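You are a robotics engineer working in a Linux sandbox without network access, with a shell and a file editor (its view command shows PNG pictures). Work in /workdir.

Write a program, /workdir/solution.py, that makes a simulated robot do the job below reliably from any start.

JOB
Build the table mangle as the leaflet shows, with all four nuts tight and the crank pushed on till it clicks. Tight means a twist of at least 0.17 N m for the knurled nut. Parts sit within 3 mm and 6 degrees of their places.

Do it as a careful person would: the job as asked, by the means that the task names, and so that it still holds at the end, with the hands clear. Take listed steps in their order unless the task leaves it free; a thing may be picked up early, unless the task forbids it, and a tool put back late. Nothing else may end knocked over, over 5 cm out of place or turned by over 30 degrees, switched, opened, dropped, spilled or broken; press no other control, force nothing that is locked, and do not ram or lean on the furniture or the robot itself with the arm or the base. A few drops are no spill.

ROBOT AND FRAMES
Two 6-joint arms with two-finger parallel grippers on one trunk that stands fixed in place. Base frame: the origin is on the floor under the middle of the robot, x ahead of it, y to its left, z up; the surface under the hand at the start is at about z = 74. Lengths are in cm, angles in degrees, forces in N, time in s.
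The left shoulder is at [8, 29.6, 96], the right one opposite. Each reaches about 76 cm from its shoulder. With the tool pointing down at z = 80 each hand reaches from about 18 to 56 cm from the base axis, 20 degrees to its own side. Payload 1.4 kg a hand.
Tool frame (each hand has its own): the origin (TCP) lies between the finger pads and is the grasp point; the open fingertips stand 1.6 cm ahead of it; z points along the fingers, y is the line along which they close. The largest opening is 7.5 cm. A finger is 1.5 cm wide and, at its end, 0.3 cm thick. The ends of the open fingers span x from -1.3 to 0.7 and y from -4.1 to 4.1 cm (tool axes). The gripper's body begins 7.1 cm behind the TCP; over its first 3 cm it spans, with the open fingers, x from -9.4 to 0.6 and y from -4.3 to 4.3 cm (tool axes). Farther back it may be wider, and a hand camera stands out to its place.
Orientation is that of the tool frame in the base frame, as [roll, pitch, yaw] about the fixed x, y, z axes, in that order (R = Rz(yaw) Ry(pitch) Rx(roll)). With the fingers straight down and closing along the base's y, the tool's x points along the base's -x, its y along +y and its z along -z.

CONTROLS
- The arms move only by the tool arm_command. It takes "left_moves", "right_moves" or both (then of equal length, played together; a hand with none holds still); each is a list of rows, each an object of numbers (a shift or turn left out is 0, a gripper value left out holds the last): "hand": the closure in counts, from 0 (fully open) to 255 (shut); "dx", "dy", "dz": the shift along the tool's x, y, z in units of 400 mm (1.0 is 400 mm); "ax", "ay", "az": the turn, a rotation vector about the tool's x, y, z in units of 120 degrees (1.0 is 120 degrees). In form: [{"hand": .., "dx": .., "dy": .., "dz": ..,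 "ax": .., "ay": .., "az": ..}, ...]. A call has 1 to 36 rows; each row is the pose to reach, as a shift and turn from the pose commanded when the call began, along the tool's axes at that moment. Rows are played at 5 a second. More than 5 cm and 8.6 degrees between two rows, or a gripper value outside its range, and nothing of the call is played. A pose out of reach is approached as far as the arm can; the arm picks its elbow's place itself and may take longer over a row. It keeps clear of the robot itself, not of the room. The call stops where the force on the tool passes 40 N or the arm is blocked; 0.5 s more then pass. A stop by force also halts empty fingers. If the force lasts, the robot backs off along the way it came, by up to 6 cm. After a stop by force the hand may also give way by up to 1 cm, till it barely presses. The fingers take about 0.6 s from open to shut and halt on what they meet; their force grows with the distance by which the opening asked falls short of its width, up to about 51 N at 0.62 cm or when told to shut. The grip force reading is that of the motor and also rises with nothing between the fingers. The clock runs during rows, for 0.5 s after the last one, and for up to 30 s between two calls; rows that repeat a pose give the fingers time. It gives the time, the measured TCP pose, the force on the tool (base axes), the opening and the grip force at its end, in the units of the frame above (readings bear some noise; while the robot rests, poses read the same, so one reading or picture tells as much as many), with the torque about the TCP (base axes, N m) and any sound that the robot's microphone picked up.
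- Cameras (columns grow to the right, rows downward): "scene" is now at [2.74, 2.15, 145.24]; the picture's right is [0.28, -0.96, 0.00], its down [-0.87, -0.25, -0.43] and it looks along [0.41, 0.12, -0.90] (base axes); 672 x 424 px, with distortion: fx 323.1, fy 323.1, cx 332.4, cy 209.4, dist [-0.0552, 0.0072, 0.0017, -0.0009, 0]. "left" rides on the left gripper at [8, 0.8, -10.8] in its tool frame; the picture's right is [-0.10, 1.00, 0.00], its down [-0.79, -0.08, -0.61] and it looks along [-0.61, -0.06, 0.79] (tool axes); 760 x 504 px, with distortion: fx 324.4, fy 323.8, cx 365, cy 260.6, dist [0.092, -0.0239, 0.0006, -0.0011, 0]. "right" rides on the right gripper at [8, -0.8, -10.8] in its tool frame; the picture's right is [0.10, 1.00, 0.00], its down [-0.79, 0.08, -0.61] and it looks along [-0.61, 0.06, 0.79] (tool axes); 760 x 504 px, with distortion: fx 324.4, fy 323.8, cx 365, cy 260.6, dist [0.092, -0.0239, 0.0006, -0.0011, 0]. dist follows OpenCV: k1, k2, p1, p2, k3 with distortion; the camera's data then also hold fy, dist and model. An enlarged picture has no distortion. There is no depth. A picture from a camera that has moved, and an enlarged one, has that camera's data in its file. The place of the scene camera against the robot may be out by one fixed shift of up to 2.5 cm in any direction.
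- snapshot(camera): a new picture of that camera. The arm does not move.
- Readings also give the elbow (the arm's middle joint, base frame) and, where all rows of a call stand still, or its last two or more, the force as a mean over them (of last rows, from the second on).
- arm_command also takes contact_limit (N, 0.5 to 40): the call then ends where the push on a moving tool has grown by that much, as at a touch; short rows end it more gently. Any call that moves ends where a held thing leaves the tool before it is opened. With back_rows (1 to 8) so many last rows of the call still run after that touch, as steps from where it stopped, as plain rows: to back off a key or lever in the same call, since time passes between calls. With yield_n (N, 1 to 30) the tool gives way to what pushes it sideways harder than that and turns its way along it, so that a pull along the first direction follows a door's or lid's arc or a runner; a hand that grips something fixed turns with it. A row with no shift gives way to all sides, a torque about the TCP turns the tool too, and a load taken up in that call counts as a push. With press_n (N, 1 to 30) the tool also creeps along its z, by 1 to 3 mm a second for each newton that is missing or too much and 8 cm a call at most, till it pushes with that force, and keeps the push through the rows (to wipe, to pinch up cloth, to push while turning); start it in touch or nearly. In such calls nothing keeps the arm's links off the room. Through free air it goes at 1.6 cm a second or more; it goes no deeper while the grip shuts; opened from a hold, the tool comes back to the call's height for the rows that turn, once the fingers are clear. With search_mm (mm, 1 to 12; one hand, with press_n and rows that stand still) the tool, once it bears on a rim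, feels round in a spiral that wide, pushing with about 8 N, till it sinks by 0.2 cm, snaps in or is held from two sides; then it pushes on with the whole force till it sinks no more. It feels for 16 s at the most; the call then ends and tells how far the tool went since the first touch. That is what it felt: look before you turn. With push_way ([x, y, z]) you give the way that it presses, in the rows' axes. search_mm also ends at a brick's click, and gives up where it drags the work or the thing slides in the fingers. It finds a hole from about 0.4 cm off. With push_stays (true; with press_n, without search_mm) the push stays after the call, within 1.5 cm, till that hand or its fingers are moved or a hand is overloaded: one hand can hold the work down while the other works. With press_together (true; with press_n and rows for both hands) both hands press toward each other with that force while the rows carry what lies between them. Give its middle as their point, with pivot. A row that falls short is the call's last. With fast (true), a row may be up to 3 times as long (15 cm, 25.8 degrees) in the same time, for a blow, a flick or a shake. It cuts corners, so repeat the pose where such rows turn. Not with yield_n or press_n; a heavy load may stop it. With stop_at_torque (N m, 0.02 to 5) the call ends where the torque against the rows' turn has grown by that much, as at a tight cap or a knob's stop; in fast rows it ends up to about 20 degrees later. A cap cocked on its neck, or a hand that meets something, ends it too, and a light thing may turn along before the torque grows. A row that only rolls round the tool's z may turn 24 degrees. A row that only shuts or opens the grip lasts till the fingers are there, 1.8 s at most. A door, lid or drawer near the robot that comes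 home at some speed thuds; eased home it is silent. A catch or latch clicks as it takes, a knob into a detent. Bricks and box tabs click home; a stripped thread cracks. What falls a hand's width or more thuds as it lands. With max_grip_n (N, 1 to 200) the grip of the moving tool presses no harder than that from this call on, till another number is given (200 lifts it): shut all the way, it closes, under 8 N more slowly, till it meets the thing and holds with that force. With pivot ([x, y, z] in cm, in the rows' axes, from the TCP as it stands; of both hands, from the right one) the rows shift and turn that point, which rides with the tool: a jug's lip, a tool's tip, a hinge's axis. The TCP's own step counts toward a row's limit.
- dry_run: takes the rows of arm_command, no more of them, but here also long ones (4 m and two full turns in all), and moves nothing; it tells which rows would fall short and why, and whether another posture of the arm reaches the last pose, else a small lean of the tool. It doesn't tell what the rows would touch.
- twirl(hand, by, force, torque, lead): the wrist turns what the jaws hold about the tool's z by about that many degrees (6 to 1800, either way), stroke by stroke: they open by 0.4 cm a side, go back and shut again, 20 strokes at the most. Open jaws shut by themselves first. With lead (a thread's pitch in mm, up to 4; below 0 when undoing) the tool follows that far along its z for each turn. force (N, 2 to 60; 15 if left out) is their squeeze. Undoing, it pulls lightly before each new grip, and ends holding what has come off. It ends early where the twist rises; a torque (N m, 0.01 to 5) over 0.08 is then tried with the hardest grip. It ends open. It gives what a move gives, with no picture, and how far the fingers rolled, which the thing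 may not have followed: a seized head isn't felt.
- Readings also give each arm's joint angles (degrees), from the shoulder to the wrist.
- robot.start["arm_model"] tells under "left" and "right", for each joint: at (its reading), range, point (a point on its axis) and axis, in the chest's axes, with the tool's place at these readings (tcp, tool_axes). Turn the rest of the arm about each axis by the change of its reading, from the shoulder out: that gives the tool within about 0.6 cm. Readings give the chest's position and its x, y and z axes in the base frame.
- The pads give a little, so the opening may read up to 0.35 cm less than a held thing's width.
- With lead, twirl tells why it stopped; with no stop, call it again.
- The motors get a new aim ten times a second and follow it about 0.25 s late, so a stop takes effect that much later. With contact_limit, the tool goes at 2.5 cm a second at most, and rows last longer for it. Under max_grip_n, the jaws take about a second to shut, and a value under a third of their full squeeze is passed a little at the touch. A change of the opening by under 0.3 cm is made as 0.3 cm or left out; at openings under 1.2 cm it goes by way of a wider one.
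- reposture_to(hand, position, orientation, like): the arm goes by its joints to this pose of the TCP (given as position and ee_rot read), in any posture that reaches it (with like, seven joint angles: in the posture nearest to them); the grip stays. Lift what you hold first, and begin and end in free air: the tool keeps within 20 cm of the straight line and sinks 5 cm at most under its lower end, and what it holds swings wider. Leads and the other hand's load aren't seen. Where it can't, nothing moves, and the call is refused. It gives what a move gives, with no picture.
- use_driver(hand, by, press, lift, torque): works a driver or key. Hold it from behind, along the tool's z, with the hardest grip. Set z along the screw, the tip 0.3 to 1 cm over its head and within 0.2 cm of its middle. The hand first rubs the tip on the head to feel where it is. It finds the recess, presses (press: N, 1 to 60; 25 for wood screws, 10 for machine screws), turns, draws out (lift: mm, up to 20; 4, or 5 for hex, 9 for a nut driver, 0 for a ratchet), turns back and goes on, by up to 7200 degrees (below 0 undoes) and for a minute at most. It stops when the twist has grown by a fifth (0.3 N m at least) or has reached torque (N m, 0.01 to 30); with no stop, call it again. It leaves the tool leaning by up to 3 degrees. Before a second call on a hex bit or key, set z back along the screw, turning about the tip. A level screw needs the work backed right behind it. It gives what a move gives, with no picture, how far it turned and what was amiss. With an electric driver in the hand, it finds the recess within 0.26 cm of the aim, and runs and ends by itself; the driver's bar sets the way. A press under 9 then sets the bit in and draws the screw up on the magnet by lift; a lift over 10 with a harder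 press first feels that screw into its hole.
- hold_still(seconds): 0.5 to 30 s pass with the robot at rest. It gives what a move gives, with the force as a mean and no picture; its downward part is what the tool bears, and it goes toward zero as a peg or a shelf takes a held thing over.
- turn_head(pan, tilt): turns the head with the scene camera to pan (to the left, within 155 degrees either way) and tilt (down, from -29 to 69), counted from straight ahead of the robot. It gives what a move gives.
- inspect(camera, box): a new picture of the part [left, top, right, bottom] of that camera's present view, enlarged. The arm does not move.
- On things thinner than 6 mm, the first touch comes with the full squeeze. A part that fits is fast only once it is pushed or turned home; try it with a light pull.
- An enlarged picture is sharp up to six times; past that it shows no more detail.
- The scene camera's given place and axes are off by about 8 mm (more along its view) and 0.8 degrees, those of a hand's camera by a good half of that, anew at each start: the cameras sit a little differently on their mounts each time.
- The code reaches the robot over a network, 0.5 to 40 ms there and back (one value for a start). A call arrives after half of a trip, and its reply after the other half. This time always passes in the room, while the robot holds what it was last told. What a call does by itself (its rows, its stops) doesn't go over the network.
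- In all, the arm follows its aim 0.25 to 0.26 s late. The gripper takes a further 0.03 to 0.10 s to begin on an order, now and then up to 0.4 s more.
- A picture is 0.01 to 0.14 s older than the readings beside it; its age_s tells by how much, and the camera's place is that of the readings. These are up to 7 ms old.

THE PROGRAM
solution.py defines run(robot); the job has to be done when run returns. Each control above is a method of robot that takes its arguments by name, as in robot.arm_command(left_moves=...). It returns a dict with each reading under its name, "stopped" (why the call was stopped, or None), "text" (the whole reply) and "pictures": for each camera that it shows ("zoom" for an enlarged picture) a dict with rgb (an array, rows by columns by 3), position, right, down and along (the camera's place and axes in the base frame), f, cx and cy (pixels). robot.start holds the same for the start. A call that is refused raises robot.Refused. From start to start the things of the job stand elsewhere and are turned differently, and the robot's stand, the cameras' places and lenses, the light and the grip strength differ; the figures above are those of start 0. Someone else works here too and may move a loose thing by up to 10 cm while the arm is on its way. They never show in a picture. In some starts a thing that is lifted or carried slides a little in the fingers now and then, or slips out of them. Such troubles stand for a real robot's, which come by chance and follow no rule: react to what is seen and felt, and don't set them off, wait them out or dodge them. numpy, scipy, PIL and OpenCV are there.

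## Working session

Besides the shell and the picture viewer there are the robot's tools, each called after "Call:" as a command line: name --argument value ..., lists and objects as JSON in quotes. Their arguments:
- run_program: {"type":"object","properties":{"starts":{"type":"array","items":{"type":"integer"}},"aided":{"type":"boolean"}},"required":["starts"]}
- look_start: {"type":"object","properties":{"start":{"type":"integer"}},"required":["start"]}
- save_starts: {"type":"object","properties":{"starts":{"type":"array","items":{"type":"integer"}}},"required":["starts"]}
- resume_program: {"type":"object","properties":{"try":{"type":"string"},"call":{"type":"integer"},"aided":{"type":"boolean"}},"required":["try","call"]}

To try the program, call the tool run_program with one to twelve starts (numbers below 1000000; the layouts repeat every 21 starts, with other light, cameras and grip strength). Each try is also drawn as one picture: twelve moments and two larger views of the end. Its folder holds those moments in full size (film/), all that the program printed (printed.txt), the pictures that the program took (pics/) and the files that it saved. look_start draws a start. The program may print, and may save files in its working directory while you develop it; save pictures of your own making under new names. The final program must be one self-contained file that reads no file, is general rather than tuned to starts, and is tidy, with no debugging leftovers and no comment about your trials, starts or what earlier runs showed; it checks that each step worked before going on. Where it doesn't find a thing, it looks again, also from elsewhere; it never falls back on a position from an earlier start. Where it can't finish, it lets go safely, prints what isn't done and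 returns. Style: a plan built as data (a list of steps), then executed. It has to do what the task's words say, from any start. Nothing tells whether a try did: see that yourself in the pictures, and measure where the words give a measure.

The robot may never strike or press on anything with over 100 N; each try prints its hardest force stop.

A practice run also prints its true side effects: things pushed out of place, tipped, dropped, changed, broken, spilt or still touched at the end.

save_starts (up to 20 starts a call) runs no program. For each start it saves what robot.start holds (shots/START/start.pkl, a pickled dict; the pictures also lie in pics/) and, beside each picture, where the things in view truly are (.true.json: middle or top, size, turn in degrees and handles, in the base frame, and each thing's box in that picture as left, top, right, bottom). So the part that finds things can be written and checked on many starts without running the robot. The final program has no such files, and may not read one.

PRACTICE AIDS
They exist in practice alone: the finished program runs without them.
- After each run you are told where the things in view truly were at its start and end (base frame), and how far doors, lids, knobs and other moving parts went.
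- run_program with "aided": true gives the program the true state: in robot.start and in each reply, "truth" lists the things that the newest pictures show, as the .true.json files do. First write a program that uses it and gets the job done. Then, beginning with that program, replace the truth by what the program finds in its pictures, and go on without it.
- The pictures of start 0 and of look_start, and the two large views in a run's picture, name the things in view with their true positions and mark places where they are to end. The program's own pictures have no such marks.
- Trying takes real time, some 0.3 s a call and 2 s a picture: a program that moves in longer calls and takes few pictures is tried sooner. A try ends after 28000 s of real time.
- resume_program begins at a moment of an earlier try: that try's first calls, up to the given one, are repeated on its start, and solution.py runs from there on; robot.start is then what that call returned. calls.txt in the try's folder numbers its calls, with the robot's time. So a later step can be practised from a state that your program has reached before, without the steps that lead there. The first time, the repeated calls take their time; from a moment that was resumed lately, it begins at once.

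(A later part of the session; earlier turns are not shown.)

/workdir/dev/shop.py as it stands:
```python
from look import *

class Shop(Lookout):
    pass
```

```bash
cd /workdir/dev; cat see.py find.py
```

```text
from arm import *

# ---------------------------------------------------------------- finding things in pictures

# Least and greatest brightness, redness, yellowness and hue of each paint, counted from those of the table.
PAINTS = {'table': ((-0.9, -0.07, -0.09, -9), (0.6, 0.045, 0.055, 9)),
          'red': ((-1.9, 0.62, 0.2, 0), (0, 1.5, 0.8, 0.8)),
          'black': ((-3, -0.1, -0.15, -9), (-0.6, 0.28, 0.28, 9)),
          'steel': ((-3, -0.1, -0.15, -9), (-0.42, 0.24, 0.3, 9)),
          'cream': ((-0.7, 0, 0.04, 0), (0.7, 0.22, 0.32, 9)),
          'white': ((-0.6, 0.015, 0.025, 0), (0.7, 0.19, 0.21, 9)),
          'pine': ((-0.5, 0.12, 0.28, 0), (0.5, 0.35, 0.56, 9)),
          'oak': ((-0.9, 0.3, 0.4, 1.1), (0.2, 0.55, 0.75, 2)),
          'brown': ((-2, 0.25, 0.2, 0.74), (-0.25, 0.7, 0.8, 1.2)),
          'brass': ((-2, -0.1, 0.48, 1.9), (0.6, 0.75, 2.5, 99))}
PALE = ('table', 'white', 'cream')


def level(T):
    """x, y and yaw of a pose."""
    return np.array([T[0, 3], T[1, 3], heading(T[:, 0])])


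def on_table(place):
    return shift(place[0], place[1], TABLE) @ turn_z(place[2])


def raised(T, height):
    return shift(z=height) @ T


def best_fit(views, shape, starts, hold, tolerance, cover=(), keep=6, fine=0.06):
    """Fits a shape from the most promising starting poses. Returns the score, the pose and its information."""
    if len(starts) > keep:
        starts = sorted(starts, key=lambda T: -edge_score(views, shape, T, tolerance, cover, 120)[0])[:keep]
    reaches = np.geomspace(3 * tolerance, 2.5 * fine, 4)
    fits = [fit_pose(views, shape, T, reaches, (T, hold), cover, 300)[0] for T in starts]
    k = int(np.argmax([edge_score(views, shape, T, fine, cover)[0] for T in fits])) if len(fits) > 1 else 0
    T, information = fit_pose(views, shape, fits[k], (2.5 * fine, 1.7 * fine), (starts[k], hold), cover, 900)
    return edge_score(views, shape, T, fine, cover)[0], T, information


def stitch(wide, pictures, f=880.):
    """One sharp view from enlarged parts of a wide picture, evened out in brightness."""
    views, whole = [View(p) for p in pictures], View(wide)
    lo = np.min([-v.c * f / v.f for v in views], 0)
    size = tuple(int(n) for n in np.max([(v.size - 1 - v.c) * f / v.f for v in views], 0) - lo)
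    total, weight = np.zeros(size[::-1] + (3,), np.float32), np.zeros(size[::-1], np.float32)
    glare = np.zeros(size[::-1], bool)
    for v in views:
        uv = np.stack(np.meshgrid(*[np.arange(10, n - 10, 6.) for n in v.size]), -1)
        a = sample(cv2.blur(v.rgb, (7, 7)), uv) + 1.
        b = sample(cv2.blur(whole.rgb, (3, 3)), (uv - v.c) * whole.f / v.f + whole.c) + 1.
        usable = (np.maximum(a, b).max(-1) < 245) & (a.min(-1) > 40)
        gain = np.float32(0.85 * (np.median((b / a)[usable], 0) if usable.sum() > 50 else 1))
        M = np.c_[np.eye(2) * f / v.f, -lo - v.c * f / v.f]
        inset = cv2.distanceTransform(np.pad(v.valid[1:-1, 1:-1], 1), cv2.DIST_L1, 3)
        w = cv2.warpAffine(inset.clip(0, 20) ** 2, M, size)
        total += cv2.warpAffine(v.rgb, M, size, flags=cv2.INTER_CUBIC, borderMode=cv2.BORDER_REPLICATE) * w[..., None] * gain
        weight += w
        glare |= cv2.warpAffine(v.glare.astype(np.uint8), M, size) > 0
    rgb = (total / np.maximum(weight, 1e-3)[..., None]).clip(0, 255).astype(np.uint8)
    view = View(dict(pictures[0], rgb=rgb, f=f, cx=-lo[0], cy=-lo[1]))
    view.valid, view.glare = (weight > 0.5).astype(np.uint8), glare
    return view


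def table_grid(step, lo=(-25, -75), hi=(105, 115)):
    x, y = np.meshgrid(np.arange(lo[0], hi[0], step), np.arange(lo[1], hi[1], step), indexing='ij')
    return np.stack([x, y, 0 * x + TABLE], -1)


def lookup(image, uv):
    ij = np.round(uv).astype(int)
    return image[..., np.clip(ij[..., 1], 0, image.shape[-2] - 1), np.clip(ij[..., 0], 0, image.shape[-1] - 1)]


class Scan:
    """A view made ready for searching: colours against the table's, and edges sorted by direction."""

    def __init__(self, view, region, tint=None):
        """region holds points that lie mostly on the table; tint is the table's colour in this camera, if known."""
        self.view, self.eye = view, view.T[:3, 3]
        self.hidden = view.valid == 0
        for shape, T, _ in view.cover:
            self.hide(shape, T, 4)
        uv = view.project(region)
        uv = uv[view.inside(uv) & ~lookup(self.hidden, uv)]
        tones = lookup(view.tones(1.2).transpose(2, 0, 1), uv).T if len(uv) > 30 else view.tones(1.2)[::4, ::4].reshape(-1, 3)
        bright = np.percentile(tones[:, 0], 80)
        tones = tones[tones[:, 0] >= bright - 0.7]
        bare = tones[tones[:, 2] <= (np.percentile(tones[:, 2], 10) if tint is None else tint[1]) + 0.05]
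        self.white = np.median(bare, 0) if len(bare) > 0.04 * len(tones) else np.r_[bright + 0.15, tint]
        if tint is not None:
            self.white[1:] = (self.white[1:] + tint) / 2
        tones = view.tones(1.2) - self.white
        self.tones = np.dstack([tones, tones[..., 2] / np.maximum(tones[..., 1], 0.1)])
        self._paints, self._ridges = {}, {}

    def hide(self, shape, T, grow=2):
        self.hidden |= cv2.dilate(self.view.mask(shape, T), disc(grow)) > 0

    def scale(self, point):
        """Pixels per centimetre at a point."""
        return self.view.f / max(3., apply(inv(self.view.T), point)[2])

    def paint(self, name):
        if name not in self._paints:
            mask = (cv2.inRange(self.tones, *PAINTS[name]) > 0) | (self.view.glare & (name in PALE))
            if name == 'steel':
                width = int(5 * self.scale(self.view.on_plane(self.view.size / 2, TABLE)))
                mask &= cv2.morphologyEx(self.tones[..., 0].copy(), cv2.MORPH_BLACKHAT, np.ones((width, width))) > 0.35
            self._paints[name] = mask
        return self._paints[name]

    def keep_to(self, outline):
        """Hides what lies beyond an outline on the table."""
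        size = self.view.size
        uv = np.stack(np.meshgrid(np.arange(0, size[0], 4.), np.arange(0, size[1], 4.)), -1)
        beyond = inset(outline, self.view.on_plane(uv + 1.5, TABLE)) < 0.4
        self.hidden |= beyond.repeat(4, 0).repeat(4, 1)[:size[1], :size[0]]

    def ridges(self, pixels):
        """For eight directions, the strength of the best edge within so many pixels."""
        pixels = max(1, round(pixels))
        if pixels not in self._ridges:
            image = self.view.tones(1.2)
            gx, gy = cv2.Sobel(image, -1, 1, 0, scale=0.25), cv2.Sobel(image, -1, 0, 1, scale=0.25)
            xx, yy, xy = (gx * gx).sum(2), (gy * gy).sum(2), (gx * gy).sum(2)
            strength, angle = (xx + yy) / (xx + yy + 0.1 ** 2), np.arctan2(2 * xy, xx - yy)
            self._ridges[pixels] = np.array([
                cv2.dilate((255 * strength * np.maximum(np.cos(angle - k * np.pi / 4), 0) ** 2).astype(np.uint8), disc(pixels))
                for k in range(8)])
        return self._ridges[pixels]

    def table(self):
        """The outline of the table's top, as far as it shows."""
        grid = table_grid(0.5)
        uv = self.view.project(grid)
        bare = lookup(self.paint('table') & ~self.hidden, uv) & self.view.inside(uv)
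        _, labels, sizes, _ = cv2.connectedComponentsWithStats(cv2.morphologyEx(bare.astype(np.uint8), cv2.MORPH_OPEN, disc(3)))
        areas = np.r_[0, sizes[1:, cv2.CC_STAT_AREA]]
        near = np.unique(labels[cv2.dilate((labels == np.argmax(areas)).astype(np.uint8), np.ones((81, 81))) > 0])
        return cv2.convexHull(grid[np.isin(labels, near[areas[near] > 400])][:, :2].astype(np.float32))[:, 0]

    def candidates(self, kind, spots, tolerance, count, rests=None):
        """The poses of a kind, standing on some spots, whose outline and paint agree best with the picture."""
        view, shape, found = self.view, kind.shape, []
        paint = np.where(self.hidden, 0.55, self.paint(kind.paint)).astype(np.float32)
        solids = [s for s in shape.solids if s.tag not in ('shaft', 'handle', 'stud', 'spacer', 'peg')]
        rng = np.random.default_rng(0)
        weights = np.array([np.prod(np.sort(np.ptp(s.corners, axis=0))[1:]) for s in solids])
        inner = np.array([0.3 * s.corners.mean(0) + 0.7 * rng.dirichlet(np.full(len(s.corners), 0.1)) @ s.corners
                          for s in rng.choice(solids, 24, p=weights / weights.sum())])
        patches = np.unique(np.floor(spots[:, :2] / max(10, shape.radius)), axis=0, return_inverse=True)[1].ravel()
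        for rest in rests or kind.rests:
            for yaw in kind.yaws(rest, min(20., math.degrees(1.6 * tolerance / shape.radius))):
                R = turn_z(yaw) @ rest
                share = lookup(paint, view.project(spots[:, None] + apply(R, inner))).mean(1)
                for patch in np.unique(patches[share > 0.5]):
                    k = np.nonzero((share > 0.5) & (patches == patch))[0]
                    middle = spots[k].mean(0)
                    index = shape.outline(apply(inv(R), self.eye - middle))[0]
                    index = index[np.linspace(0, len(index) - 1, 70).astype(int)]
                    points = apply(R, shape.points[index])
                    step = view.project(middle + points + 0.05 * shape.tangents[index] @ R[:3, :3].T) - view.project(middle + points)
                    direction = np.round(np.arctan2(step[:, 0], -step[:, 1]) * 8 / np.pi).astype(int) % 8
                    ij = np.clip(view.project(spots[k, None] + points).round(), 0, view.size - 1).astype(int)
                    edges = self.ridges(tolerance * self.scale(spots.mean(0)))[direction, ij[..., 1], ij[..., 0]] / 255
                    score = np.where(self.hidden[ij[..., 1], ij[..., 0]], 0.4, edges).mean(1) * (0.5 + share[k] / 2)
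                    if kind.small:
                        uv = view.project(middle + points)
                        rays = circle(1, n=16)
                        rim = uv[np.argmax(uv @ rays.T, 0)] + rays * 0.45 * self.scale(middle) - view.project(middle)
                        score *= 1 - 0.8 * lookup(paint, view.project(spots[k, None]) + rim).mean(1)
                    found += [(score[i], shift(*spots[k[i]]) @ R) for i in np.argsort(-score)[:1 if kind.small else 2]]
        chosen = []
        for _, T in sorted(found, key=lambda f: -f[0]):
            if len(chosen) < count and not any(likeness(kind, T, U) < 3.5 * tolerance for U in chosen):
                chosen.append(T)
        return chosen

    def agreement(self, kind, T, tolerance):
        """How well a kind at a pose explains the edges and the paint in the picture (0 to 1), and how much of it shows."""
        view, shape = self.view, kind.shape
        M, t = inv(view.T) @ T, Trace(view, shape, T, 2.5 * tolerance)
        whole = len(shape.outline(inv(M)[:3, 3])[0])
        if t.n < 10:
            return 0., 0.
        shown = ~lookup(self.hidden, t.uv)
        weights = (0.5 + 0.5 * t.contour) * shown
        edges = weights @ t.support(M, max(1., tolerance * t.scale)) / max(weights.sum(), 1.)
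        mask = view.mask(shape, T)
        x, y, w, h = cv2.boundingRect(cv2.dilate(mask, np.ones((31, 31))))
        mask, paint, open_ = (a[y:y + h, x:x + w] for a in (mask, self.paint(kind.paint), ~self.hidden))
        within, rim = (mask > 0) & open_, (cv2.dilate(mask, disc(min(15, 0.5 * t.scale))) > mask) & open_
        fill, spill = paint[within].sum() / (within.sum() + 1), paint[rim].sum() / (rim.sum() + 1)
        return edges ** (0.6 if kind is PAN else 1) * min(1., fill / 0.6) * max(0., 1 - 1.5 * spill * kind.small), shown.mean() * min(1., t.n / min(whole, 500))

    def best(self, kind, spots, tolerance, count, rests=None, height=0.1, tilt=0.5):
        """Things of a kind that may stand on some spots, the likeliest first."""
        things = []
        for T in self.candidates(kind, spots, tolerance, count, rests):
            hold = stiffness((1 + height, 1 + height, height), (tilt, tilt, 10), pose(T[:3, :3].T, kind.shape.centre))
            fine = max(0.04, 1.1 / self.scale(T[:3, 3]))
            T = best_fit([self.view], kind.shape, [T], hold, tolerance * 0.7, fine=fine)[1]
            score, shown = self.agreement(kind, T, fine)
            things.append(Thing(kind, T, score * min(1., 0.4 + shown) if shown > 0.25 else 0.))
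        return sorted(things, key=lambda t: -t.score)

    def blobs(self, paint):
        """Places where a patch of some paint stands that may be a small part."""
        mask = self.paint(paint) & ~self.hidden
        mask = cv2.morphologyEx(cv2.morphologyEx(mask.astype(np.uint8), cv2.MORPH_CLOSE, disc(2)), cv2.MORPH_OPEN, disc(2.5))
        depth = cv2.GaussianBlur(cv2.distanceTransform(mask, cv2.DIST_L2, 3), (0, 0), 2)
        peaks = np.argwhere((depth == cv2.dilate(depth, disc(8))) & (depth > 2))
        peaks = peaks[np.argsort(-depth[tuple(peaks.T)])]
        out = []
        for (v, u), point in zip(peaks, self.view.on_plane(peaks[:, ::-1], TABLE + 1.3)):
            if 0.22 < depth[v, u] / self.scale(point) < 2 and all(np.linalg.norm(point - other) > 1.9 for other in out):
                out.append(point)
        return out[:14]


def true_level(view, things):
    """The pose of a camera, corrected in height and tilt so that some things lie flat on the table."""
    eye = shift(*view.T[:3, 3])
    information, pull = stiffness((0.01, 0.01, 2), (1, 1, 0.01)), np.zeros(6)
    for thing in things:
        T, known = fit_pose([view], thing.shape, thing.T, (0.5, 0.3, 0.2), (thing.T, stiffness(3, 5)), most=900)
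        rest = min((on_table(level(T @ inv(R))) @ R for R in thing.kind.rests), key=lambda U: gap(U, T)[1])
        upright = adjoint(pose(rest))[2:5]
        weight = np.linalg.inv(upright @ np.linalg.inv(known) @ upright.T + np.diag([0.08, 0.004, 0.004]) ** 2)
        J = upright @ adjoint(inv(T) @ eye)
        information, pull = information + J.T @ weight @ J, pull + J.T @ weight @ upright @ untwist(inv(T) @ rest)
    return eye @ twist(np.linalg.solve(information, pull)) @ inv(eye) @ view.T


def inset(outline, points):
    """How far points lie inside a convex outline."""
    sides = unit(np.roll(outline, -1, 0) - outline)
    normals = sides[:, ::-1] * (-1, 1)
    normals *= np.sign(normals[0] @ (outline.mean(0) - outline[0]))
    return (points[..., :2] @ normals.T - (outline * normals).sum(1)).min(-1)


def likeness(kind, A, B):
    """How far apart the corners of a kind lie in two poses, its symmetry allowed for."""
    corners = np.array([kind.shape.lo, kind.shape.hi, np.r_[kind.shape.lo[0], kind.shape.hi[1:]]])
    return np.linalg.norm(apply(A @ kind.turns, corners) - apply(B, corners), axis=2).max(1).min()
from see import *

# ---------------------------------------------------------------- what is where

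TABLE_MIDDLE = table_grid(1, (30, -20), (62, 65)).reshape(-1, 3)
ON_CRADLE = 0.9


class Stock:
    """The things that have been found, and the table that they lie on."""

    def __init__(self):
        self.things, self.outline = [], None
        self.grid = table_grid(1.)
        self.seen = np.zeros(self.grid.shape[:2], bool)

    def of_kind(self, *kinds):
        return [t for t in self.things if t.kind in kinds]

    def missing(self, kinds=PARTS):
        return [kind for kind in kinds if len(self.of_kind(kind)) < kind.count]

    @property
    def frame(self):
        return self.of_kind(FRAME)[0]

    def set_frame(self, T):
        self.frame.T = T
        for thing in self.things:
            if thing.place is not None:
                thing.T = T @ thing.place

    def carry(self, T):
        """Moves the whole map."""
        for thing in self.things:
            thing.T = T @ thing.T
        self.outline = apply(T, section(self.outline, 2, TABLE))[:, :2]

    def cover(self, thing):
        """The things that may hide parts of a thing."""
        return [(t.shape, t.T, 0.05) for t in self.things
                if t is not thing and np.linalg.norm(t.centre - thing.centre) < t.shape.radius + thing.shape.radius + 12]

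    def ground(self, points):
        """Points set down on the table, or on the flat things that lie there."""
        out = np.array(points, float)
        out[..., 2] = TABLE
        for thing in self.of_kind(PEG_BOARD, BOARD, CRADLE, FRAME):
            if thing.place is None:
                corners = thing.shape.solids[0].corners
                over = (np.abs(apply(inv(thing.T), out)[..., :2]) < corners.max(0)[:2]).all(-1)
                out[..., 2] = np.where(over, np.maximum(out[..., 2], thing.T[2, 3] + corners[:, 2].max()), out[..., 2])
        return out

    def screen(self, scan, *without):
        """Hides the known things in a scan, but for the flat ones that others may lie on."""
        for thing in self.things:
            if thing not in without and (thing.kind not in (BOARD, PEG_BOARD) or thing.place is not None):
                scan.hide(thing.shape, thing.T, 0.25 * scan.scale(thing.centre))

    def find_large(self, scan, kind, height=0.1):
        """Adds the missing things of one kind that a scan shows."""
        step = 1.4 if kind is LEAFLET else 0.7
        spots = table_grid(step).reshape(-1, 3)
        spots = spots[inset(self.outline, spots) > -3]
        uv = scan.view.project(spots + (0, 0, 1 if kind is FRAME else kind.shape.centre[2]))
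        reach = 3 * scan.scale(scan.view.on_plane(scan.view.size / 2, TABLE)) if kind in (CRANK, RAIL) else 3
        painted = cv2.morphologyEx((scan.paint(kind.paint) & ~scan.hidden).astype(np.uint8), cv2.MORPH_OPEN, disc(2.5))
        spots = spots[(lookup(cv2.dilate(painted, np.ones((int(2 * reach),) * 2)), uv) > 0) & scan.view.inside(uv, -100)]
        if kind in (DRIVE_ROLLER, TOP_ROLLER):
            spots = spots + (0, 0, ON_CRADLE)
        found = scan.best(kind, spots, 0.7 * step, 7 + kind.count, height=height) if len(spots) else []
        trace('large', kind.name, *[t.score for t in found[:4]])  #DEV
        for thing in found:
            apart = all(np.linalg.norm(thing.centre - t.centre) > 4 for t in self.things if t.kind is not CRADLE)
            if kind in self.missing([kind]) and thing.score > 0.3 and apart:
                self.things.append(thing)
                if kind not in (BOARD, PEG_BOARD):
                    scan.hide(thing.shape, thing.T, 0.25 * scan.scale(thing.centre))
                if kind is TOP_ROLLER and self.of_kind(DRIVE_ROLLER) and self.missing([CRADLE]):
                    middle = (thing.T[:3, 3] + self.of_kind(DRIVE_ROLLER)[0].T[:3, 3]) / 2
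                    self.things.append(Thing(CRADLE, on_table([middle[0], middle[1], heading(thing.T[:, 0])])))
                    scan.hide(CRADLE.shape, self.things[-1].T, 0.8 * scan.scale(middle))

    def identify(self, scan, paint, point, spread, count=3):
        """The small part of some paint that fits best near a point."""
        steps = np.arange(-spread, spread + 0.01, 0.2)
        spots = self.ground(point + np.array([(a, b, 0) for a in steps for b in steps]))
        edge = np.ptp(self.ground(point + section(circle(1.8 + spread / 2, n=12), 2, 0))[:, 2]) > 0.1
        found = [thing for kind in PARTS if kind.small and kind.paint == paint
                 for thing in scan.best(kind, spots, 0.2, count, height=0.5 if edge else 0.12, tilt=15 if edge else 2)]
        return max(found, key=lambda t: t.score, default=None)

    def find_small(self, scan, enlarge=None):
        """Adds the missing small parts that a scan shows; enlarge gives a closer scan of a place."""
        found = []
        for paint in sorted({kind.paint for kind in self.missing() if kind.small}):
            for point in scan.blobs(paint):
                thing = self.identify(scan, paint, point, 1.)
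                if thing and thing.score > 0.15 and enlarge:
                    thing = self.identify(enlarge(thing.centre), paint, thing.centre, 0.6, 3)
                found += [thing] if thing else []
        found.sort(key=lambda t: -t.score)
        trace('small', *['%s %.2f' % (t.kind.name[:3], t.score) for t in found])  #DEV
        for thing in found:
            apart = all(np.linalg.norm(thing.centre - t.centre) > 1.7 for t in self.things if t.kind.small)
            if self.missing([thing.kind]) and thing.score > 0.3 and apart:
                self.things.append(thing)
```

```bash
cd /workdir/dev; cat look.py devtools.py e4.py build.py
```

```text
from find import *

# ---------------------------------------------------------------- looking round

SCENE_TILES = [[x, y, x + 240, y + 151] for y in (0, 136, 273) for x in (0, 216, 432)]
LANDMARKS = (FRAME, BOARD, RAIL, PEG_BOARD, TOP_ROLLER, DRIVE_ROLLER)
LARGE = (RAIL, DRIVE_ROLLER, TOP_ROLLER, BOARD, PEG_BOARD, PAN, CRANK)
UNKNOWN_TABLE = Shape([box(16, 100, -70, 110, TABLE, TABLE + STUD_TOP + 1)])


class Lookout(Stock):
    """The robot's cameras and the arms that carry them."""

    def __init__(self, robot):
        super().__init__()
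        self.robot, self.rng = robot, np.random.default_rng(1)
        self.left, self.right = self.arms = Arm(robot, 'left'), Arm(robot, 'right')
        self.left.other, self.right.other = self.right, self.left
        self.scene, self.scene_fix, self.scene_tint, self.sightings = None, np.eye(4), None, []

    def relief(self, *without):
        if not self.things:
            return Relief([(ROBOT_BODY, np.eye(4)), (UNKNOWN_TABLE, np.eye(4))])
        out = list(without) + [arm.held for arm in self.arms]
        return Relief([(ROBOT_BODY, np.eye(4))] + [(t.shape, t.T) for t in self.things if t not in out])

    def carry(self, T):
        super().carry(T)
        self.scene_fix = T @ self.scene_fix
        self.sightings = [(arm, q, T @ seen, root) for arm, q, seen, root in self.sightings]

    def park(self, arm, swing=115):
        swing *= SIDES[arm.side]
        T = tool(swing, 8, 0, foot(arm.side) + apply(turn_z(swing), (21, 0, 5)))
        if gap(arm.T, T)[0] > 3:
            arm.travel(T, self.relief())

    def go(self, arm, T, opening=None, relief=None):
        """Takes an arm to a pose, with the other one out of its way."""
        other = arm.other
        if np.linalg.norm(other.balls()[:, None] - np.linspace(foot(arm.side), T[:3, 3], 6), axis=2).min() < 28:
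            self.park(other, 45)
        arm.travel(T, relief or self.relief(), opening)

    def scene_view(self, points=None, spare=2.):
        """The whole scene in a sharp picture, or the part of it that shows some points."""
        if points is None:
            self.scene = self.robot.snapshot(camera='scene')['pictures']['scene']
            view = stitch(self.scene, [self.robot.inspect(camera='scene', box=b)['pictures']['zoom'] for b in SCENE_TILES])
        else:
            area = picture_box(self.scene, apply(inv(self.scene_fix @ View(self.scene).T), points), spare)
            view = View(self.robot.inspect(camera='scene', box=area)['pictures']['zoom'])
        view.T, view.cover = self.scene_fix @ view.T, [(ROBOT_BODY, np.eye(4), 0.5)] + self.left.bulk() + self.right.bulk()
        return view

    def scan(self, view, point, tint, *without, detail=22.):
        """Makes a view of the table near a point ready for a search for unknown things."""
        steps = np.arange(-1, 1, 0.02) * 0.6 * view.size[0] / view.f * np.linalg.norm(view.T[:3, 3] - point)
        region = np.array([(point[0] + a, point[1] + b, TABLE) for a in steps for b in steps])
        scan = Scan(view.shrunk(detail * np.linalg.norm(view.T[:3, 3] - point) / view.f), region, tint)
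        self.screen(scan, *without)
        return scan

    def map_table(self):
        """Finds the table and the large things on it with the scene camera."""
        for arm in self.arms:
            self.park(arm)
        ahead = heading(self.robot.start['pictures']['scene']['along'])
        for pan in (ahead, 20., 45., -5.):
            self.robot.turn_head(pan=float(pan), tilt=58.)
            view = self.scene_view()
            view.cover, self.things = [], []
            scan = Scan(view, TABLE_MIDDLE)
            self.outline, self.scene_tint = scan.table(), scan.white[1:]
            for kind in (FRAME, LEAFLET, BOARD, PEG_BOARD, RAIL):
                self.find_large(scan, kind, 1.5)
            if self.of_kind(FRAME):
                break
        else:
            self.things = []
            raise Trouble('the frame is not to be seen')
        for _ in range(2):
            T = true_level(view, self.things) @ inv(view.T)
            self.carry(T)
            view.T = T @ view.T
        self.things, scan = [], Scan(view, TABLE_MIDDLE)
        for kind in (FRAME, LEAFLET):
            self.find_large(scan, kind)
        shown = scan.table()
        scan.keep_to(shown)
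        self.outline = cv2.boxPoints(cv2.minAreaRect(shown)).astype(float)
        for kind in LARGE:
            self.find_large(scan, kind)
        trace('map', *[t.kind.name for t in self.things], view=view, items=[(t.shape, t.T) for t in self.things])  #DEV
        if not self.of_kind(FRAME):
            self.things = []
            raise Trouble('the frame is not to be seen')

    def take_in(self, scan, enlarge, farthest):
        """Adds the missing things that a scan shows, and notes the bare table in it."""
        for kind in self.missing(LARGE):
            self.find_large(scan, kind, 0.3)
        self.find_small(scan, enlarge)
        low, high = scan.view.project(self.grid), scan.view.project(self.grid + (0, 0, 2))
        self.seen |= (scan.view.inside(low, 8) & scan.view.inside(high, 8) & ~lookup(scan.hidden, low) &
                      (np.linalg.norm(self.grid - scan.eye, axis=-1) < farthest))
        trace('missing', *[k.name for k in self.missing()], view=scan.view, items=[(t.shape, t.T) for t in self.things])  #DEV

    def survey(self):
        """Checks the map against the scene camera and looks for what is missing."""
        for arm in self.arms:
            self.park(arm)
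        view = self.scene_view()
        scan = Scan(view, TABLE_MIDDLE, self.scene_tint)
        self.screen(scan)
        scan.keep_to(self.outline)
        self.take_in(scan, lambda point: self.scan(self.scene_view(point[None]), point, self.scene_tint), 150)

    def viewpoints(self, arm, points, near, far, margin=3., n=4000):
        """Reachable tool poses from which the camera sees most of some points, with their joint angles."""
        u, middle = self.rng.uniform, points.mean(0)
        outward = heading(middle - foot(arm.side))
        R = (spin(2, np.radians(outward + u(-115, 115, n))) @ spin(1, np.radians(u(-42, 25, n))) @
             spin(0, np.radians(u(-25, 25, n))) @ TOOL_DOWN[:3, :3])
        aim = apply(arm.mount, unit(np.c_[u(-0.3, 0.3, n), u(-0.3, 0.5, n), np.ones(n)]) * u(near, far, (n, 1)))
        T = np.tile(np.eye(4), (n, 1, 1))
        T[:, :3, :3], T[:, :3, 3] = R, middle - (R @ aim[..., None])[..., 0]
        q, room = arm.joints(T)
        T, q = T[room > 5], q[room > 5]
        ok = arm.free(q, self.relief(), FULL_OPENING, margin, shy=False)
        T, q = T[ok][:300], q[ok][:300]
        camera = View(arm.camera, arm.mount)
        uv = camera.pixels(apply(inv(T @ arm.mount), points))
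        seen = camera.inside(uv, 15) & (lookup(camera.mask(hand(FULL_OPENING)[0], np.eye(4)), uv) == 0)
        eyes = np.repeat((T @ arm.mount)[:, :3, 3], len(points), 0)
        for shape, U in [(ROBOT_BODY, np.eye(4))] + [(t.shape, t.T) for t in self.things if not t.kind.small]:
            if shape.distance(apply(inv(U), points)).mean() > 0.3:
                X = apply(inv(U), np.tile(points, (len(T), 1)))
                seen &= ~shape.blocks(X, apply(inv(U), eyes), 0.2).reshape(seen.shape)
        share = seen.mean(1)
        ok = (share > 0.85 * share.max(initial=0)) & (share > 0.2)
        return T[ok], q[ok]

    def visit(self, points, near, far, arms=None):
        """Brings a hand's camera to where it looks down on some points. Returns the arm, or None."""
        middle = points.mean(0)
        for arm in arms or sorted(self.arms, key=lambda a: np.linalg.norm(middle - foot(a.side)) - 8 * (a is self.left)):
            for stretch in (1, 1.6):
                T, q = self.viewpoints(arm, points, near, far * stretch) if arm.held is None else ([], [])
                if len(T):
                    rays = (T @ arm.mount)[:, :3, 3] - middle
                    cost = (np.abs(unit(rays)[:, 2] - 0.82) * 200 + np.linalg.norm(rays, axis=1) * 2 +
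                            np.abs(q - arm.q)[:, 3:].max(1) / 4)
                    self.go(arm, T[np.argmin(cost)], FULL_OPENING)
                    return arm
        return None

    def sweep(self, kinds, near=None, looks=10):
        """Looks with the hands' cameras at the unseen parts of the table till some kinds are all found."""
        reach = np.min([np.linalg.norm((self.grid - foot(side))[..., :2], axis=-1) for side in SIDES], 0)
        open_ = (inset(self.outline, self.grid) > -3) & (reach < 70) & (self.relief().under(self.grid, 0.6) < TABLE + 1.5)
        for _ in range(looks):
            wanted = self.missing(kinds)
            unseen = open_ & ~self.seen
            if not wanted or not unseen.any():
                break
            likely = [near] if near is not None else [t.centre for t in self.things if t.kind.small == wanted[0].small]
            distance = np.linalg.norm(self.grid[:, :, None, :2] - np.array(likely + [foot('left')])[:, :2], axis=-1)
            weight = unseen * (0.02 + np.exp(-distance[..., :max(1, len(likely))].min(-1) / (8 if wanted[0].small else 25)))
            weight = cv2.GaussianBlur(weight, (0, 0), 3 if wanted[0].small else 6) * unseen
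            middle = self.grid.reshape(-1, 3)[np.argmax(weight)]
            patch = unseen & (np.linalg.norm(self.grid - middle, axis=-1) < 10)
            points = self.grid[patch][::max(1, patch.sum() // 25)] + (0, 0, 1)
            open_ &= np.linalg.norm(self.grid - middle, axis=-1) > 5
            arm = self.visit(points, 22, 30)
            if arm:
                view = arm.look(points, 5 if wanted[0].small else 14)
                self.take_in(self.scan(view, middle, arm.tint, detail=13),
                             lambda point: self.scan(arm.look(point[None], 3.5), point, arm.tint), 50)

    def sight(self, arm, thing, spread):
        """Finds a landmark although the camera may point some degrees wrong, and learns the arm's errors from it."""
        view = arm.look(apply(thing.T, thing.shape.corners), 1 + spread / 2)
        eye = shift(*view.T[:3, 3])
        grid = np.arange(-spread, spread + 0.1, 1.5)
        starts = [eye @ pose(rot(view.T[:3, :3] @ np.radians([a, b, 0]))) @ inv(eye) @ thing.T for a in grid for b in grid]
        score, T, information = best_fit([view], thing.shape, starts, stiffness(2, 3), 0.45, self.cover(thing))
        trace('sight', arm.side, thing.kind.name, score, gap(T, thing.T), view=view, items=[(thing.shape, T)])  #DEV
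        if score < 0.42:
            return False
        A = adjoint(inv(view.tool) @ T)
        doubt = A @ (np.linalg.inv(information) + np.linalg.inv(stiffness(0.12, 0.25))) @ A.T
        root = np.linalg.cholesky(np.linalg.inv(doubt + np.linalg.inv(stiffness(0.08, 0.2)))).T
        self.sightings.append((arm, view.q, thing.T @ inv(T) @ view.tool, root))
        if arm.tint is None:
            arm.tint = Scan(view, table_grid(0.5).reshape(-1, 3)).white[1:]
        self.carry(fit_errors(self.arms, self.sightings))
        return True

    def calibrate(self, arm, count):
        """Looks at landmarks from poses spread over the arm's reach."""
        marks = [t for t in self.of_kind(*LANDMARKS) if np.linalg.norm((t.centre - foot(arm.side))[:2]) < 62 or t is self.frame]
        for _ in range(count + 4):
            known = [s[1] for s in self.sightings if s[0] is arm]
            if len(known) >= count:
                break
            options = []
            for thing in [self.frame] if len(known) < 2 else self.rng.permutation(marks)[:3]:
                skin = apply(thing.T, thing.kind.skin[::len(thing.kind.skin) // 20])
                T, q = self.viewpoints(arm, skin, 20, 34 if known and thing is not self.frame else 55, 3. if known else 7.)
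                apart = np.linalg.norm((q[:, None] - np.array(known + [arm.q])) * (2, 1, 1, 1, 1.5, 0.7), axis=2).min(1)
                options += [(a - np.abs(p - arm.q).max() / 5, U, thing) for a, U, p in zip(apart, T, q)]
            if options:
                _, T, thing = max(options, key=lambda o: o[0])
                self.go(arm, T, FULL_OPENING)
                self.sight(arm, thing, 3 if len(known) > 1 else 9)
        if sum(s[0] is arm for s in self.sightings) < count / 2:
            raise Trouble(f'the {arm.side} camera does not find the things that the scene camera shows')
from shop import *
import pickle,time,os,traceback,io,json
np.set_printoptions(precision=2,suppress=True,linewidth=200)
UNITS=np.array([1,1,1,57.3,57.3,57.3])
DEV=dict(log=None,n=0,calls=0,t0=time.time(),robot=None)
def overlay(view,items):
    img=view.rgb.copy()
    for sh,T in items:
        t=Trace(view,sh,T,.1,(),700)
        for u,c in zip(t.uv,t.contour): cv2.circle(img,tuple(int(a) for a in np.round(u*16)),10,(0,255,0) if c else (0,255,255),-1,cv2.LINE_AA,4)
    return img
def trace(*a,view=None,items=()):
    if DEV['log'] is None: DEV['log']=open('log.txt','w');os.makedirs('dbg',exist_ok=True)
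    def f(x):
        if isinstance(x,(float,np.floating)): return '%.2f'%x
        if isinstance(x,tuple): return '('+' '.join(map(f,x))+')'
        if isinstance(x,np.ndarray) and x.ndim==1: return '['+' '.join('%.2f'%v for v in x)+']'
        return str(x)
    s='c%d %s'%(DEV['calls'],' '.join(map(f,a)))
    if view is not None:
        DEV['n']+=1;s+=' #%d'%DEV['n'];cv2.imwrite('dbg/%03d.jpg'%DEV['n'],overlay(view,items)[...,::-1],[1,85])
        pickle.dump(dict(call=getattr(view,'call',None),T=view.T,f=view.f,c=view.c,tool=getattr(view,'tool',None),width=getattr(view,'width',None),items=[T for _,T in items],text=s),open('dbg/%03d.pkl'%DEV['n'],'wb'))
    print(s,file=DEV['log'],flush=True)
class Counted:
    def __init__(s,r): s._r=r;s.start=r.start;s.Refused=r.Refused;s.truth={}
    def __getattr__(s,name):
        f=getattr(s._r,name)
        def g(**k):
            r=f(**k);DEV['calls']+=1;s.last=r
            if r.get('truth'): s.truth=r['truth']
            if r.get('stopped') or name in('twirl',) or any(w in r.get('text','') for w in('sound','click','thud','crack','heard')): trace('REPLY',name,{a:b for a,b in k.items() if 'moves' not in a},' | '.join(l for l in r['text'].split('\n') if not l.startswith(('left_','right_','chest','head','truth')))[:600])
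            return r
        return g
_look=Arm.look
def _look2(self,*a,**k):
    v=_look(self,*a,**k);v.call=DEV['calls'];v.width=self.opening;return v
Arm.look=_look2
NAMES={'mangle frame':FRAME,'coil spring':SPRING,'wide peg board':PEG_BOARD,**{k.name:k for k in PARTS}}
def from_truth(t):
    k=NAMES[t['name']];c=np.array(t['centre'])
    R=turn_z(t['yaw']-90) if 'roller' in k.name else turn_z(t['yaw'])
    return Thing(k,shift(*c)@R@shift(*-k.shape.centre))
class _P(pickle.Pickler):
    def persistent_id(s,o):
        if isinstance(o,Kind): return ('kind',o.name)
        if isinstance(o,Counted): return ('robot',0)
        if isinstance(o,Shape):
            for k in PARTS+FIXTURES:
                if k.shape is o: return ('shape',k.name)
        if isinstance(o,type) and o.__module__==Shop.__module__: return ('class',o.__name__)
        if isinstance(o,dict) and 'pictures' in o and 'text' in o: return ('reply',0)
def save_state(shop,tag):
    with open('state_%s.pkl'%tag,'wb') as f:
        _P(f).dump((DEV['calls'],shop))
    trace('STATE',tag,'t=%.0f'%shop.left.reply['t'],'real=%.0f'%(time.time()-DEV['t0']))
def load_state(path,robot):
    class U(pickle.Unpickler):
        def persistent_load(s,p):
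            K={k.name:k for k in PARTS+FIXTURES}
            return {'kind':lambda:K[p[1]],'shape':lambda:K[p[1]].shape,'robot':lambda:robot,'class':lambda:globals()[p[1]],'reply':lambda:robot.start}[p[0]]()
    DEV['calls'],shop=U(open(path,'rb')).load();return shop
def pick_grip(shop,arm,thing,poses=None,mask=None):
    k=thing.kind;C=shop.grip_costs(arm,k,[thing.T,raised(thing.T,6)]+list(poses or []))+k.costs;R=shop.relief(thing);R2=shop.relief()
    if mask is not None: C=np.where(mask,C,np.inf)
    for i in np.argsort(C,axis=None):
        s,g=np.unravel_index(i,C.shape)
        if not np.isfinite(C[s,g]): break
        G=k.turns[s]@k.grips[g];A=shop.approach(thing.T@G)
        if shop.clear_grip(arm,A,R2 if k is FRAME else R,min(7.5,k.widths[g]+k.spare)) and shop.clear_grip(arm,A[-1:],R2,7.5,.3): return G,k.widths[g],C[s,g]
REC=[]
_play=Arm.play
def _play2(self,commands,*a,**k):
    r=_play(self,commands,*a,**k)
    REC.append((DEV['calls'],self.side,np.array(commands[-1]),self.measured,np.array(self['wrist_force']),np.array(self['torque']),self['width'],r))
    return r
Arm.play=_play2
def guarded(f):
    def run(robot):
        robot=Counted(robot)
        try: f(robot)
        except Exception: trace(traceback.format_exc())
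        pickle.dump(REC,open('rec.pkl','wb'));trace('END real=%.0f'%(time.time()-DEV['t0']))
    return run
from devtools import *
def compare(shop,robot):
    E=[]
    for t in robot.start['truth']:
        c=shop.of_kind(NAMES[t['name']]);e=min([t['centre']-x.centre for x in c]+[np.ones(3)*9],key=np.linalg.norm);E.append(e)
    trace('map errors',*['%.1f'%np.linalg.norm(e) for e in E],np.median(E,0))
@guarded
def run(robot):
    shop=Shop(robot);L,R=shop.arms
    shop.map_table()
    for arm in shop.arms: arm.find_mount()
    shop.calibrate(L,9);shop.park(L);shop.calibrate(R,7);trace(L.errors);trace(R.errors)
    shop.survey();shop.sweep(PARTS);compare(shop,robot);save_state(shop,'map')
import re,sys
MODS='geo kin parts space arm see find look shop job'.split()
def build(tail=None,final=False):
    imports=[];body=[]
    import os
    for m in [m for m in MODS if os.path.exists(f'/workdir/dev/{m}.py')]+([] if final else ['devtools'])+([tail] if tail else []):
        for l in open(f'/workdir/dev/{m}.py').read().rstrip().split('\n')+['','']:
            if re.match(r'from (%s|devtools) import \*'%'|'.join(MODS),l): continue
            if re.match(r'(import|from) \w',l):
                if l not in imports: imports.append(l)
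                continue
            if final and l.rstrip().endswith('#DEV'): continue
            body.append(l)
    imports.sort(key=lambda l:(l.split()[1].split('.')[0] in('cv2','numpy','scipy'),l.startswith('from'),l))
    doc=open('/workdir/dev/doc.txt').read() if final else ''
    s=doc+'\n'.join(imports)+'\n\n'+'\n'.join(body).rstrip()+'\n'
    s=re.sub(r'\n{4,}','\n\n\n',s)
    compile(s,'solution.py','exec');open('/workdir/solution.py','w').write(s);print(len(s.split('\n')),'lines')
if __name__=='__main__': build(None if sys.argv[1]=='final' else sys.argv[1],sys.argv[1]=='final')
```

```bash
cd /workdir/dev; cat old/shop_ctx2.py; ls ../runs/015_start8; ls ../runs/015_start8/dbg | head -50; cut -c1-200 ../runs/015_start8/log.txt | head -100
```

```text
from find import *

# ---------------------------------------------------------------- looking and handling

class Shop:
    """The robot and what it knows about the table."""

    def __init__(self, robot):
        self.robot = robot
        self.left, self.right = self.arms = Arm(robot, 'left'), Arm(robot, 'right')
        self.left.other, self.right.other = self.right, self.left
        self.things, self.frame, self.sightings, self.frame_places = [], None, [], []
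        self.rng = np.random.default_rng(1)

    def of_kind(self, kind):
        return [t for t in self.things if t.kind is kind]

    def relief(self, *without):
        out = list(without) + [arm.held for arm in self.arms]
        return Relief([(ROBOT_BODY, np.eye(4))] + [(t.shape, t.T) for t in self.things if t not in out])

    def cover(self, thing):
        """The things that may hide parts of a thing."""
        return [(t.shape, t.T, 0.05) for t in self.things
                if t is not thing and np.linalg.norm(t.centre - thing.centre) < t.shape.radius + thing.shape.radius + 12]

    def set_frame(self, T):
        self.frame.T = T
        for thing in self.things:
            if thing.place is not None:
                thing.T = T @ thing.place

    def park(self, arm):
        s = SIDES[arm.side]
        arm.travel(tool(100 * s, 8, 0, foot(arm.side) + apply(turn_z(100 * s), (21, 0, 5))), self.relief())

    def viewpoints(self, arm, points, near, far, n=3000):
        """Reachable tool poses from which the camera sees most of some points, with their joint angles."""
        u, middle = self.rng.uniform, points.mean(0)
        outward = heading(middle - foot(arm.side))
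        R = (spin(2, np.radians(outward + u(-115, 115, n))) @ spin(1, np.radians(u(-42, 20, n))) @
             spin(0, np.radians(u(-25, 25, n))) @ TOOL_DOWN[:3, :3])
        aim = apply(arm.mount, unit(np.c_[u(-0.3, 0.3, n), u(-0.5, -0.1, n), np.ones(n)]) * u(near, far, (n, 1)))
        T = np.tile(np.eye(4), (n, 1, 1))
        T[:, :3, :3], T[:, :3, 3] = R, middle - (R @ aim[..., None])[..., 0]
        q, room = arm.joints(T)
        T, q = T[room > 5], q[room > 5]
        camera = View(arm.camera, arm.mount)
        hidden = camera.mask(hand(arm.opening)[0], np.eye(4))
        uv = camera.pixels(apply(inv(T @ arm.mount), points))
        ij = np.clip(uv, 0, camera.size - 1).astype(int)
        seen = (camera.inside(uv, 15) & (hidden[ij[..., 1], ij[..., 0]] == 0)).mean(1)
        ok = seen > 0.8 * seen.max(initial=0)
        ok[ok] = arm.free(q[ok], self.relief(), FULL_OPENING, 3.)
        return T[ok], q[ok]

    def sight_frame(self, arm, spread):
        """Finds the frame in a picture although the camera may point some degrees wrong, and notes the sighting."""
        frame = self.frame
        view = arm.look(apply(frame.T, frame.shape.corners), 1 + spread / 2)
        eye = shift(*view.T[:3, 3])
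        grid = np.arange(-spread, spread + 0.1, 1.5)
        starts = [eye @ pose(rot(view.T[:3, :3] @ np.radians([a, b, 0]))) @ inv(eye) @ frame.T for a in grid for b in grid]
        score, T, information = best_fit([view], frame.shape, starts, stiffness(1.5, 3), 0.45, self.cover(frame))
        trace('sight', arm.side, score, gap(T, frame.T), view=view, items=[(frame.shape, T)])  #DEV
        if score > 0.35:
            A = adjoint(inv(T) @ view.tool)
            self.sightings.append((arm, view.q, inv(T) @ view.tool, A.T @ information @ A, len(self.frame_places) - 1))
            self.frame_places = list(fit_errors(self.arms, self.sightings, self.frame_places))
            self.set_frame(on_table(self.frame_places[-1]))
        return score > 0.35

    def calibrate(self, arm, count, far):
        """Looks at the frame from poses spread over the arm's reach."""
        T, q = self.viewpoints(arm, apply(self.frame.T, self.frame.kind.skin[::25]), 22, far)
        known = [s[1] for s in self.sightings if s[0] is arm]
        chosen = []
        while len(chosen) < count + 4 and len(T):
            apart = np.linalg.norm((q[:, None] - np.array(known + [arm.q] + list(q[chosen]))) * (2, 1, 1, 1, 1.5, 0.7), axis=2)
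            chosen.append(int(np.argmax(apart.min(1))))
        done = 0
        while chosen and done < count:
            k = min(chosen[:count - done], key=lambda k: np.abs(q[k] - arm.q).max())
            chosen.remove(k)
            arm.travel(T[k], self.relief())
            done += self.sight_frame(arm, 7.5 if len(known) + done < 2 else 3)
        if done < count / 2:
            raise Trouble(f'the {arm.side} camera does not find the frame')

    def check_frame(self, views, spread=0.4):
        """Brings the frame's pose up to date from some views."""
        frame = self.frame
        hold = stiffness((spread, spread, 0.25), (0.4, 0.4, 3 * spread))
        starts = [frame.T @ shift(a, b) for a in np.arange(-1, 2) * spread for b in np.arange(-1, 2) * spread]
        score, T, _ = best_fit(views, frame.shape, starts, hold, max(0.15, spread / 2), self.cover(frame), 3, 0.04)
        trace('frame', score, untwist(inv(frame.T) @ T) * UNITS, view=views[0], items=[(frame.shape, T)])  #DEV
        if score > 0.25:
            self.set_frame(T)
        return score

    def check_loose(self, thing, views, spread):
        """Brings the pose of a thing that lies on the table up to date."""
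        steps = np.arange(-2, 3) * spread / 2
        starts = [shift(a, b) @ thing.T for a in steps for b in steps]
        upright = pose(thing.T[:3, :3].T, thing.shape.centre)
        hold = stiffness((spread, spread, 0.2), (1.5, 1.5, 10), upright)
        score, T, _ = best_fit(views, thing.shape, starts, hold, max(0.1, spread / 3), self.cover(thing), 4, 0.04)
        trace('loose', thing.kind.name, score, T[:3, 3] - thing.T[:3, 3], gap(T, thing.T)[1], view=views[0], items=[(thing.shape, T)])  #DEV
        thing.T = T
        return score

    def grip_costs(self, arm, kind, poses):
        """Cost of every turn and grip of a kind for passing through some poses of the part; infinite out of reach."""
        T = np.asarray(poses)[:, None, None] @ (kind.turns[:, None] @ kind.grips)
        room = arm.joints(T)[1].min(0)
        lean, roll = np.degrees(np.arccos(np.clip(-T[0, ..., 2, 2], -1, 1))), np.abs(T[0, ..., 2, 1])
        cost = (lean / 25) ** 2 + 6 * roll + 0.25 * np.maximum(0, 12 - room)
        return np.where((room > 2.5) & (lean < 100), cost, np.inf)

    def clear_grip(self, arm, tools, relief, opening, margin=0.):
        return arm.free(arm.joints(np.asarray(tools))[0], relief, opening, margin).all()

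    @staticmethod
    def approach(T, heights=(0, 1.5, 3.5, 6)):
        """Tool poses above a grip, in the plane of the pads."""
        up = unit((0, 0, 1) - T[2, 1] * T[:3, 1])
        return np.array([shift(*up * h) @ T for h in heights])

    def take(self, arm, thing, grip, width):
        """Grips a thing after looking at it again, and lifts it a little."""
        kind = thing.kind
        opening = min(FULL_OPENING, width + kind.spare)
        arm.travel(self.approach(thing.T @ grip)[-1], self.relief(), FULL_OPENING)
        for spread, height in ((0.8, 3.), (0.2, 0.)):
            view = arm.look(apply(thing.T, thing.shape.corners), 0.6 + spread)
            before = thing.T
            self.check_loose(thing, [view], spread)
            arm.move(self.approach(thing.T @ grip, [height]), 1., closure=closure_for(opening))
        arm.close(kind.force)
        trace('gripped', kind.name, arm['width'], arm['finger_force'], untwist(inv(thing.T @ grip) @ arm.T) * UNITS)  #DEV
        if abs(arm['width'] + 0.15 - width) > 0.45:
            raise Trouble(f'the fingers did not close on the {kind.name}')
        arm.held, arm.in_hand = thing, inv(grip) @ shift(*inv(grip)[:3, :3].T @ ((inv(arm.T) @ thing.T)[:3, 3] - inv(grip)[:3, 3]) * (1, 0, 1))
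        arm.move(raised(arm.T, 3), 1.)
calls.txt
dbg
film
film.png
log.txt
pics
printed.txt
rec.pkl
solution.py
state_map.pkl
001.jpg
001.pkl
002.jpg
002.pkl
003.jpg
003.pkl
004.jpg
004.pkl
005.jpg
005.pkl
006.jpg
006.pkl
007.jpg
007.pkl
008.jpg
008.pkl
009.jpg
009.pkl
010.jpg
010.pkl
011.jpg
011.pkl
012.jpg
012.pkl
013.jpg
013.pkl
014.jpg
014.pkl
015.jpg
015.pkl
016.jpg
016.pkl
017.jpg
017.pkl
018.jpg
018.pkl
019.jpg
019.pkl
020.jpg
020.pkl
021.jpg
021.pkl
022.jpg
022.pkl
023.jpg
023.pkl
024.jpg
024.pkl
025.jpg
025.pkl
c14 large frame 0.66 0.66 0.49 0.25
c14 large leaflet 0.88 0.88 0.66 0.54
c14 large feed board 0.78 0.78 0.77 0.77
c14 large peg board 0.78 0.76 0.76 0.60
c14 large top rail 0.73 0.73 0.71 0.21
c14 large frame 0.66 0.66 0.50 0.20
c14 large leaflet 0.89 0.89 0.88 0.43
c14 large top rail 0.73 0.73 0.42 0.22
c14 large drive roller 0.57 0.48 0.36 0.30
c14 large top roller 0.55 0.55 0.29 0.28
c14 large feed board 0.78 0.78 0.78 0.77
c14 large peg board 0.82 0.82 0.80 0.59
c14 large drip pan 0.33 0.33 0.32 0.30
c14 large crank 0.60 0.60 0.60 0.37
c14 map frame leaflet top rail drive roller top roller cradle feed board feed board peg board drip pan crank #1
c25 sight left frame 0.63 (3.54 1.70) #2
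c27 sight left frame 0.64 (1.43 2.29) #3
c29 sight left top roller 0.60 (0.16 2.47) #4
c32 sight left top rail 0.58 (0.07 1.45) #5
c34 sight left top roller 0.53 (0.27 3.29) #6
c37 sight left feed board 0.84 (0.26 0.86) #7
c39 sight left feed board 0.79 (0.42 1.38) #8
c42 sight left feed board 0.82 (0.42 1.69) #9
c44 sight left top roller 0.63 (0.30 1.87) #10
c49 sight right frame 0.53 (1.19 4.29) #11
c51 sight right frame 0.65 (0.69 0.48) #12
c53 sight right peg board 0.74 (0.69 1.43) #13
c56 sight right feed board 0.79 (0.28 1.66) #14
c58 sight right peg board 0.70 (0.21 2.17) #15
c61 sight right frame 0.51 (0.38 0.21) #16
c63 sight right feed board 0.81 (0.27 0.19) #17
c63 [0.02 0.14 -0.11 2.26 1.13 1.90 0.23 0.59 0.54 0.09 0.05 0.03 -0.26 -0.01 -0.11 -0.28 0.22 -0.13 -0.22]
c63 [0.92 0.01 -0.18 -0.69 1.52 -2.78 0.41 0.86 0.52 -0.26 0.17 0.04 -0.42 0.29 -0.33 -0.42 -0.22 0.13 -0.22]
c77 small
c77 missing brass bearing knurled nut wooden bearing spring #18
c83 small spr 0.47 spr 0.29 spr 0.22 spr 0.13 spr 0.11
c83 missing brass bearing knurled nut wooden bearing spring #19
c87 small knu 0.84 spr 0.16 spr 0.13 spr 0.11 spr 0.07
c87 missing brass bearing knurled nut wooden bearing spring #20
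c89 small woo 0.08 spr 0.00 spr 0.00
c89 missing brass bearing knurled nut wooden bearing spring #21
c94 small woo 0.56 spr 0.40 spr 0.40
c94 missing brass bearing knurled nut wooden bearing #22
c96 small woo 0.14
c96 missing brass bearing knurled nut wooden bearing #23
c103 small knu 0.69 bra 0.68 knu 0.59 bra 0.56 knu 0.50 bra 0.08
c103 missing wooden bearing #24
c108 small woo 0.61 woo 0.14 woo 0.12 woo 0.07 woo 0.01 woo 0.00
c108 missing #25
c108 map errors 0.8 2.2 1.2 1.3 0.8 0.9 0.6 0.8 0.6 1.0 1.2 0.8 1.1 1.0 1.0 0.9 [0.86 -0.15 0.03]
c108 STATE map t=218 real=272
c108 END real=272
```

View /workdir/runs/015_start8/dbg/018.jpg

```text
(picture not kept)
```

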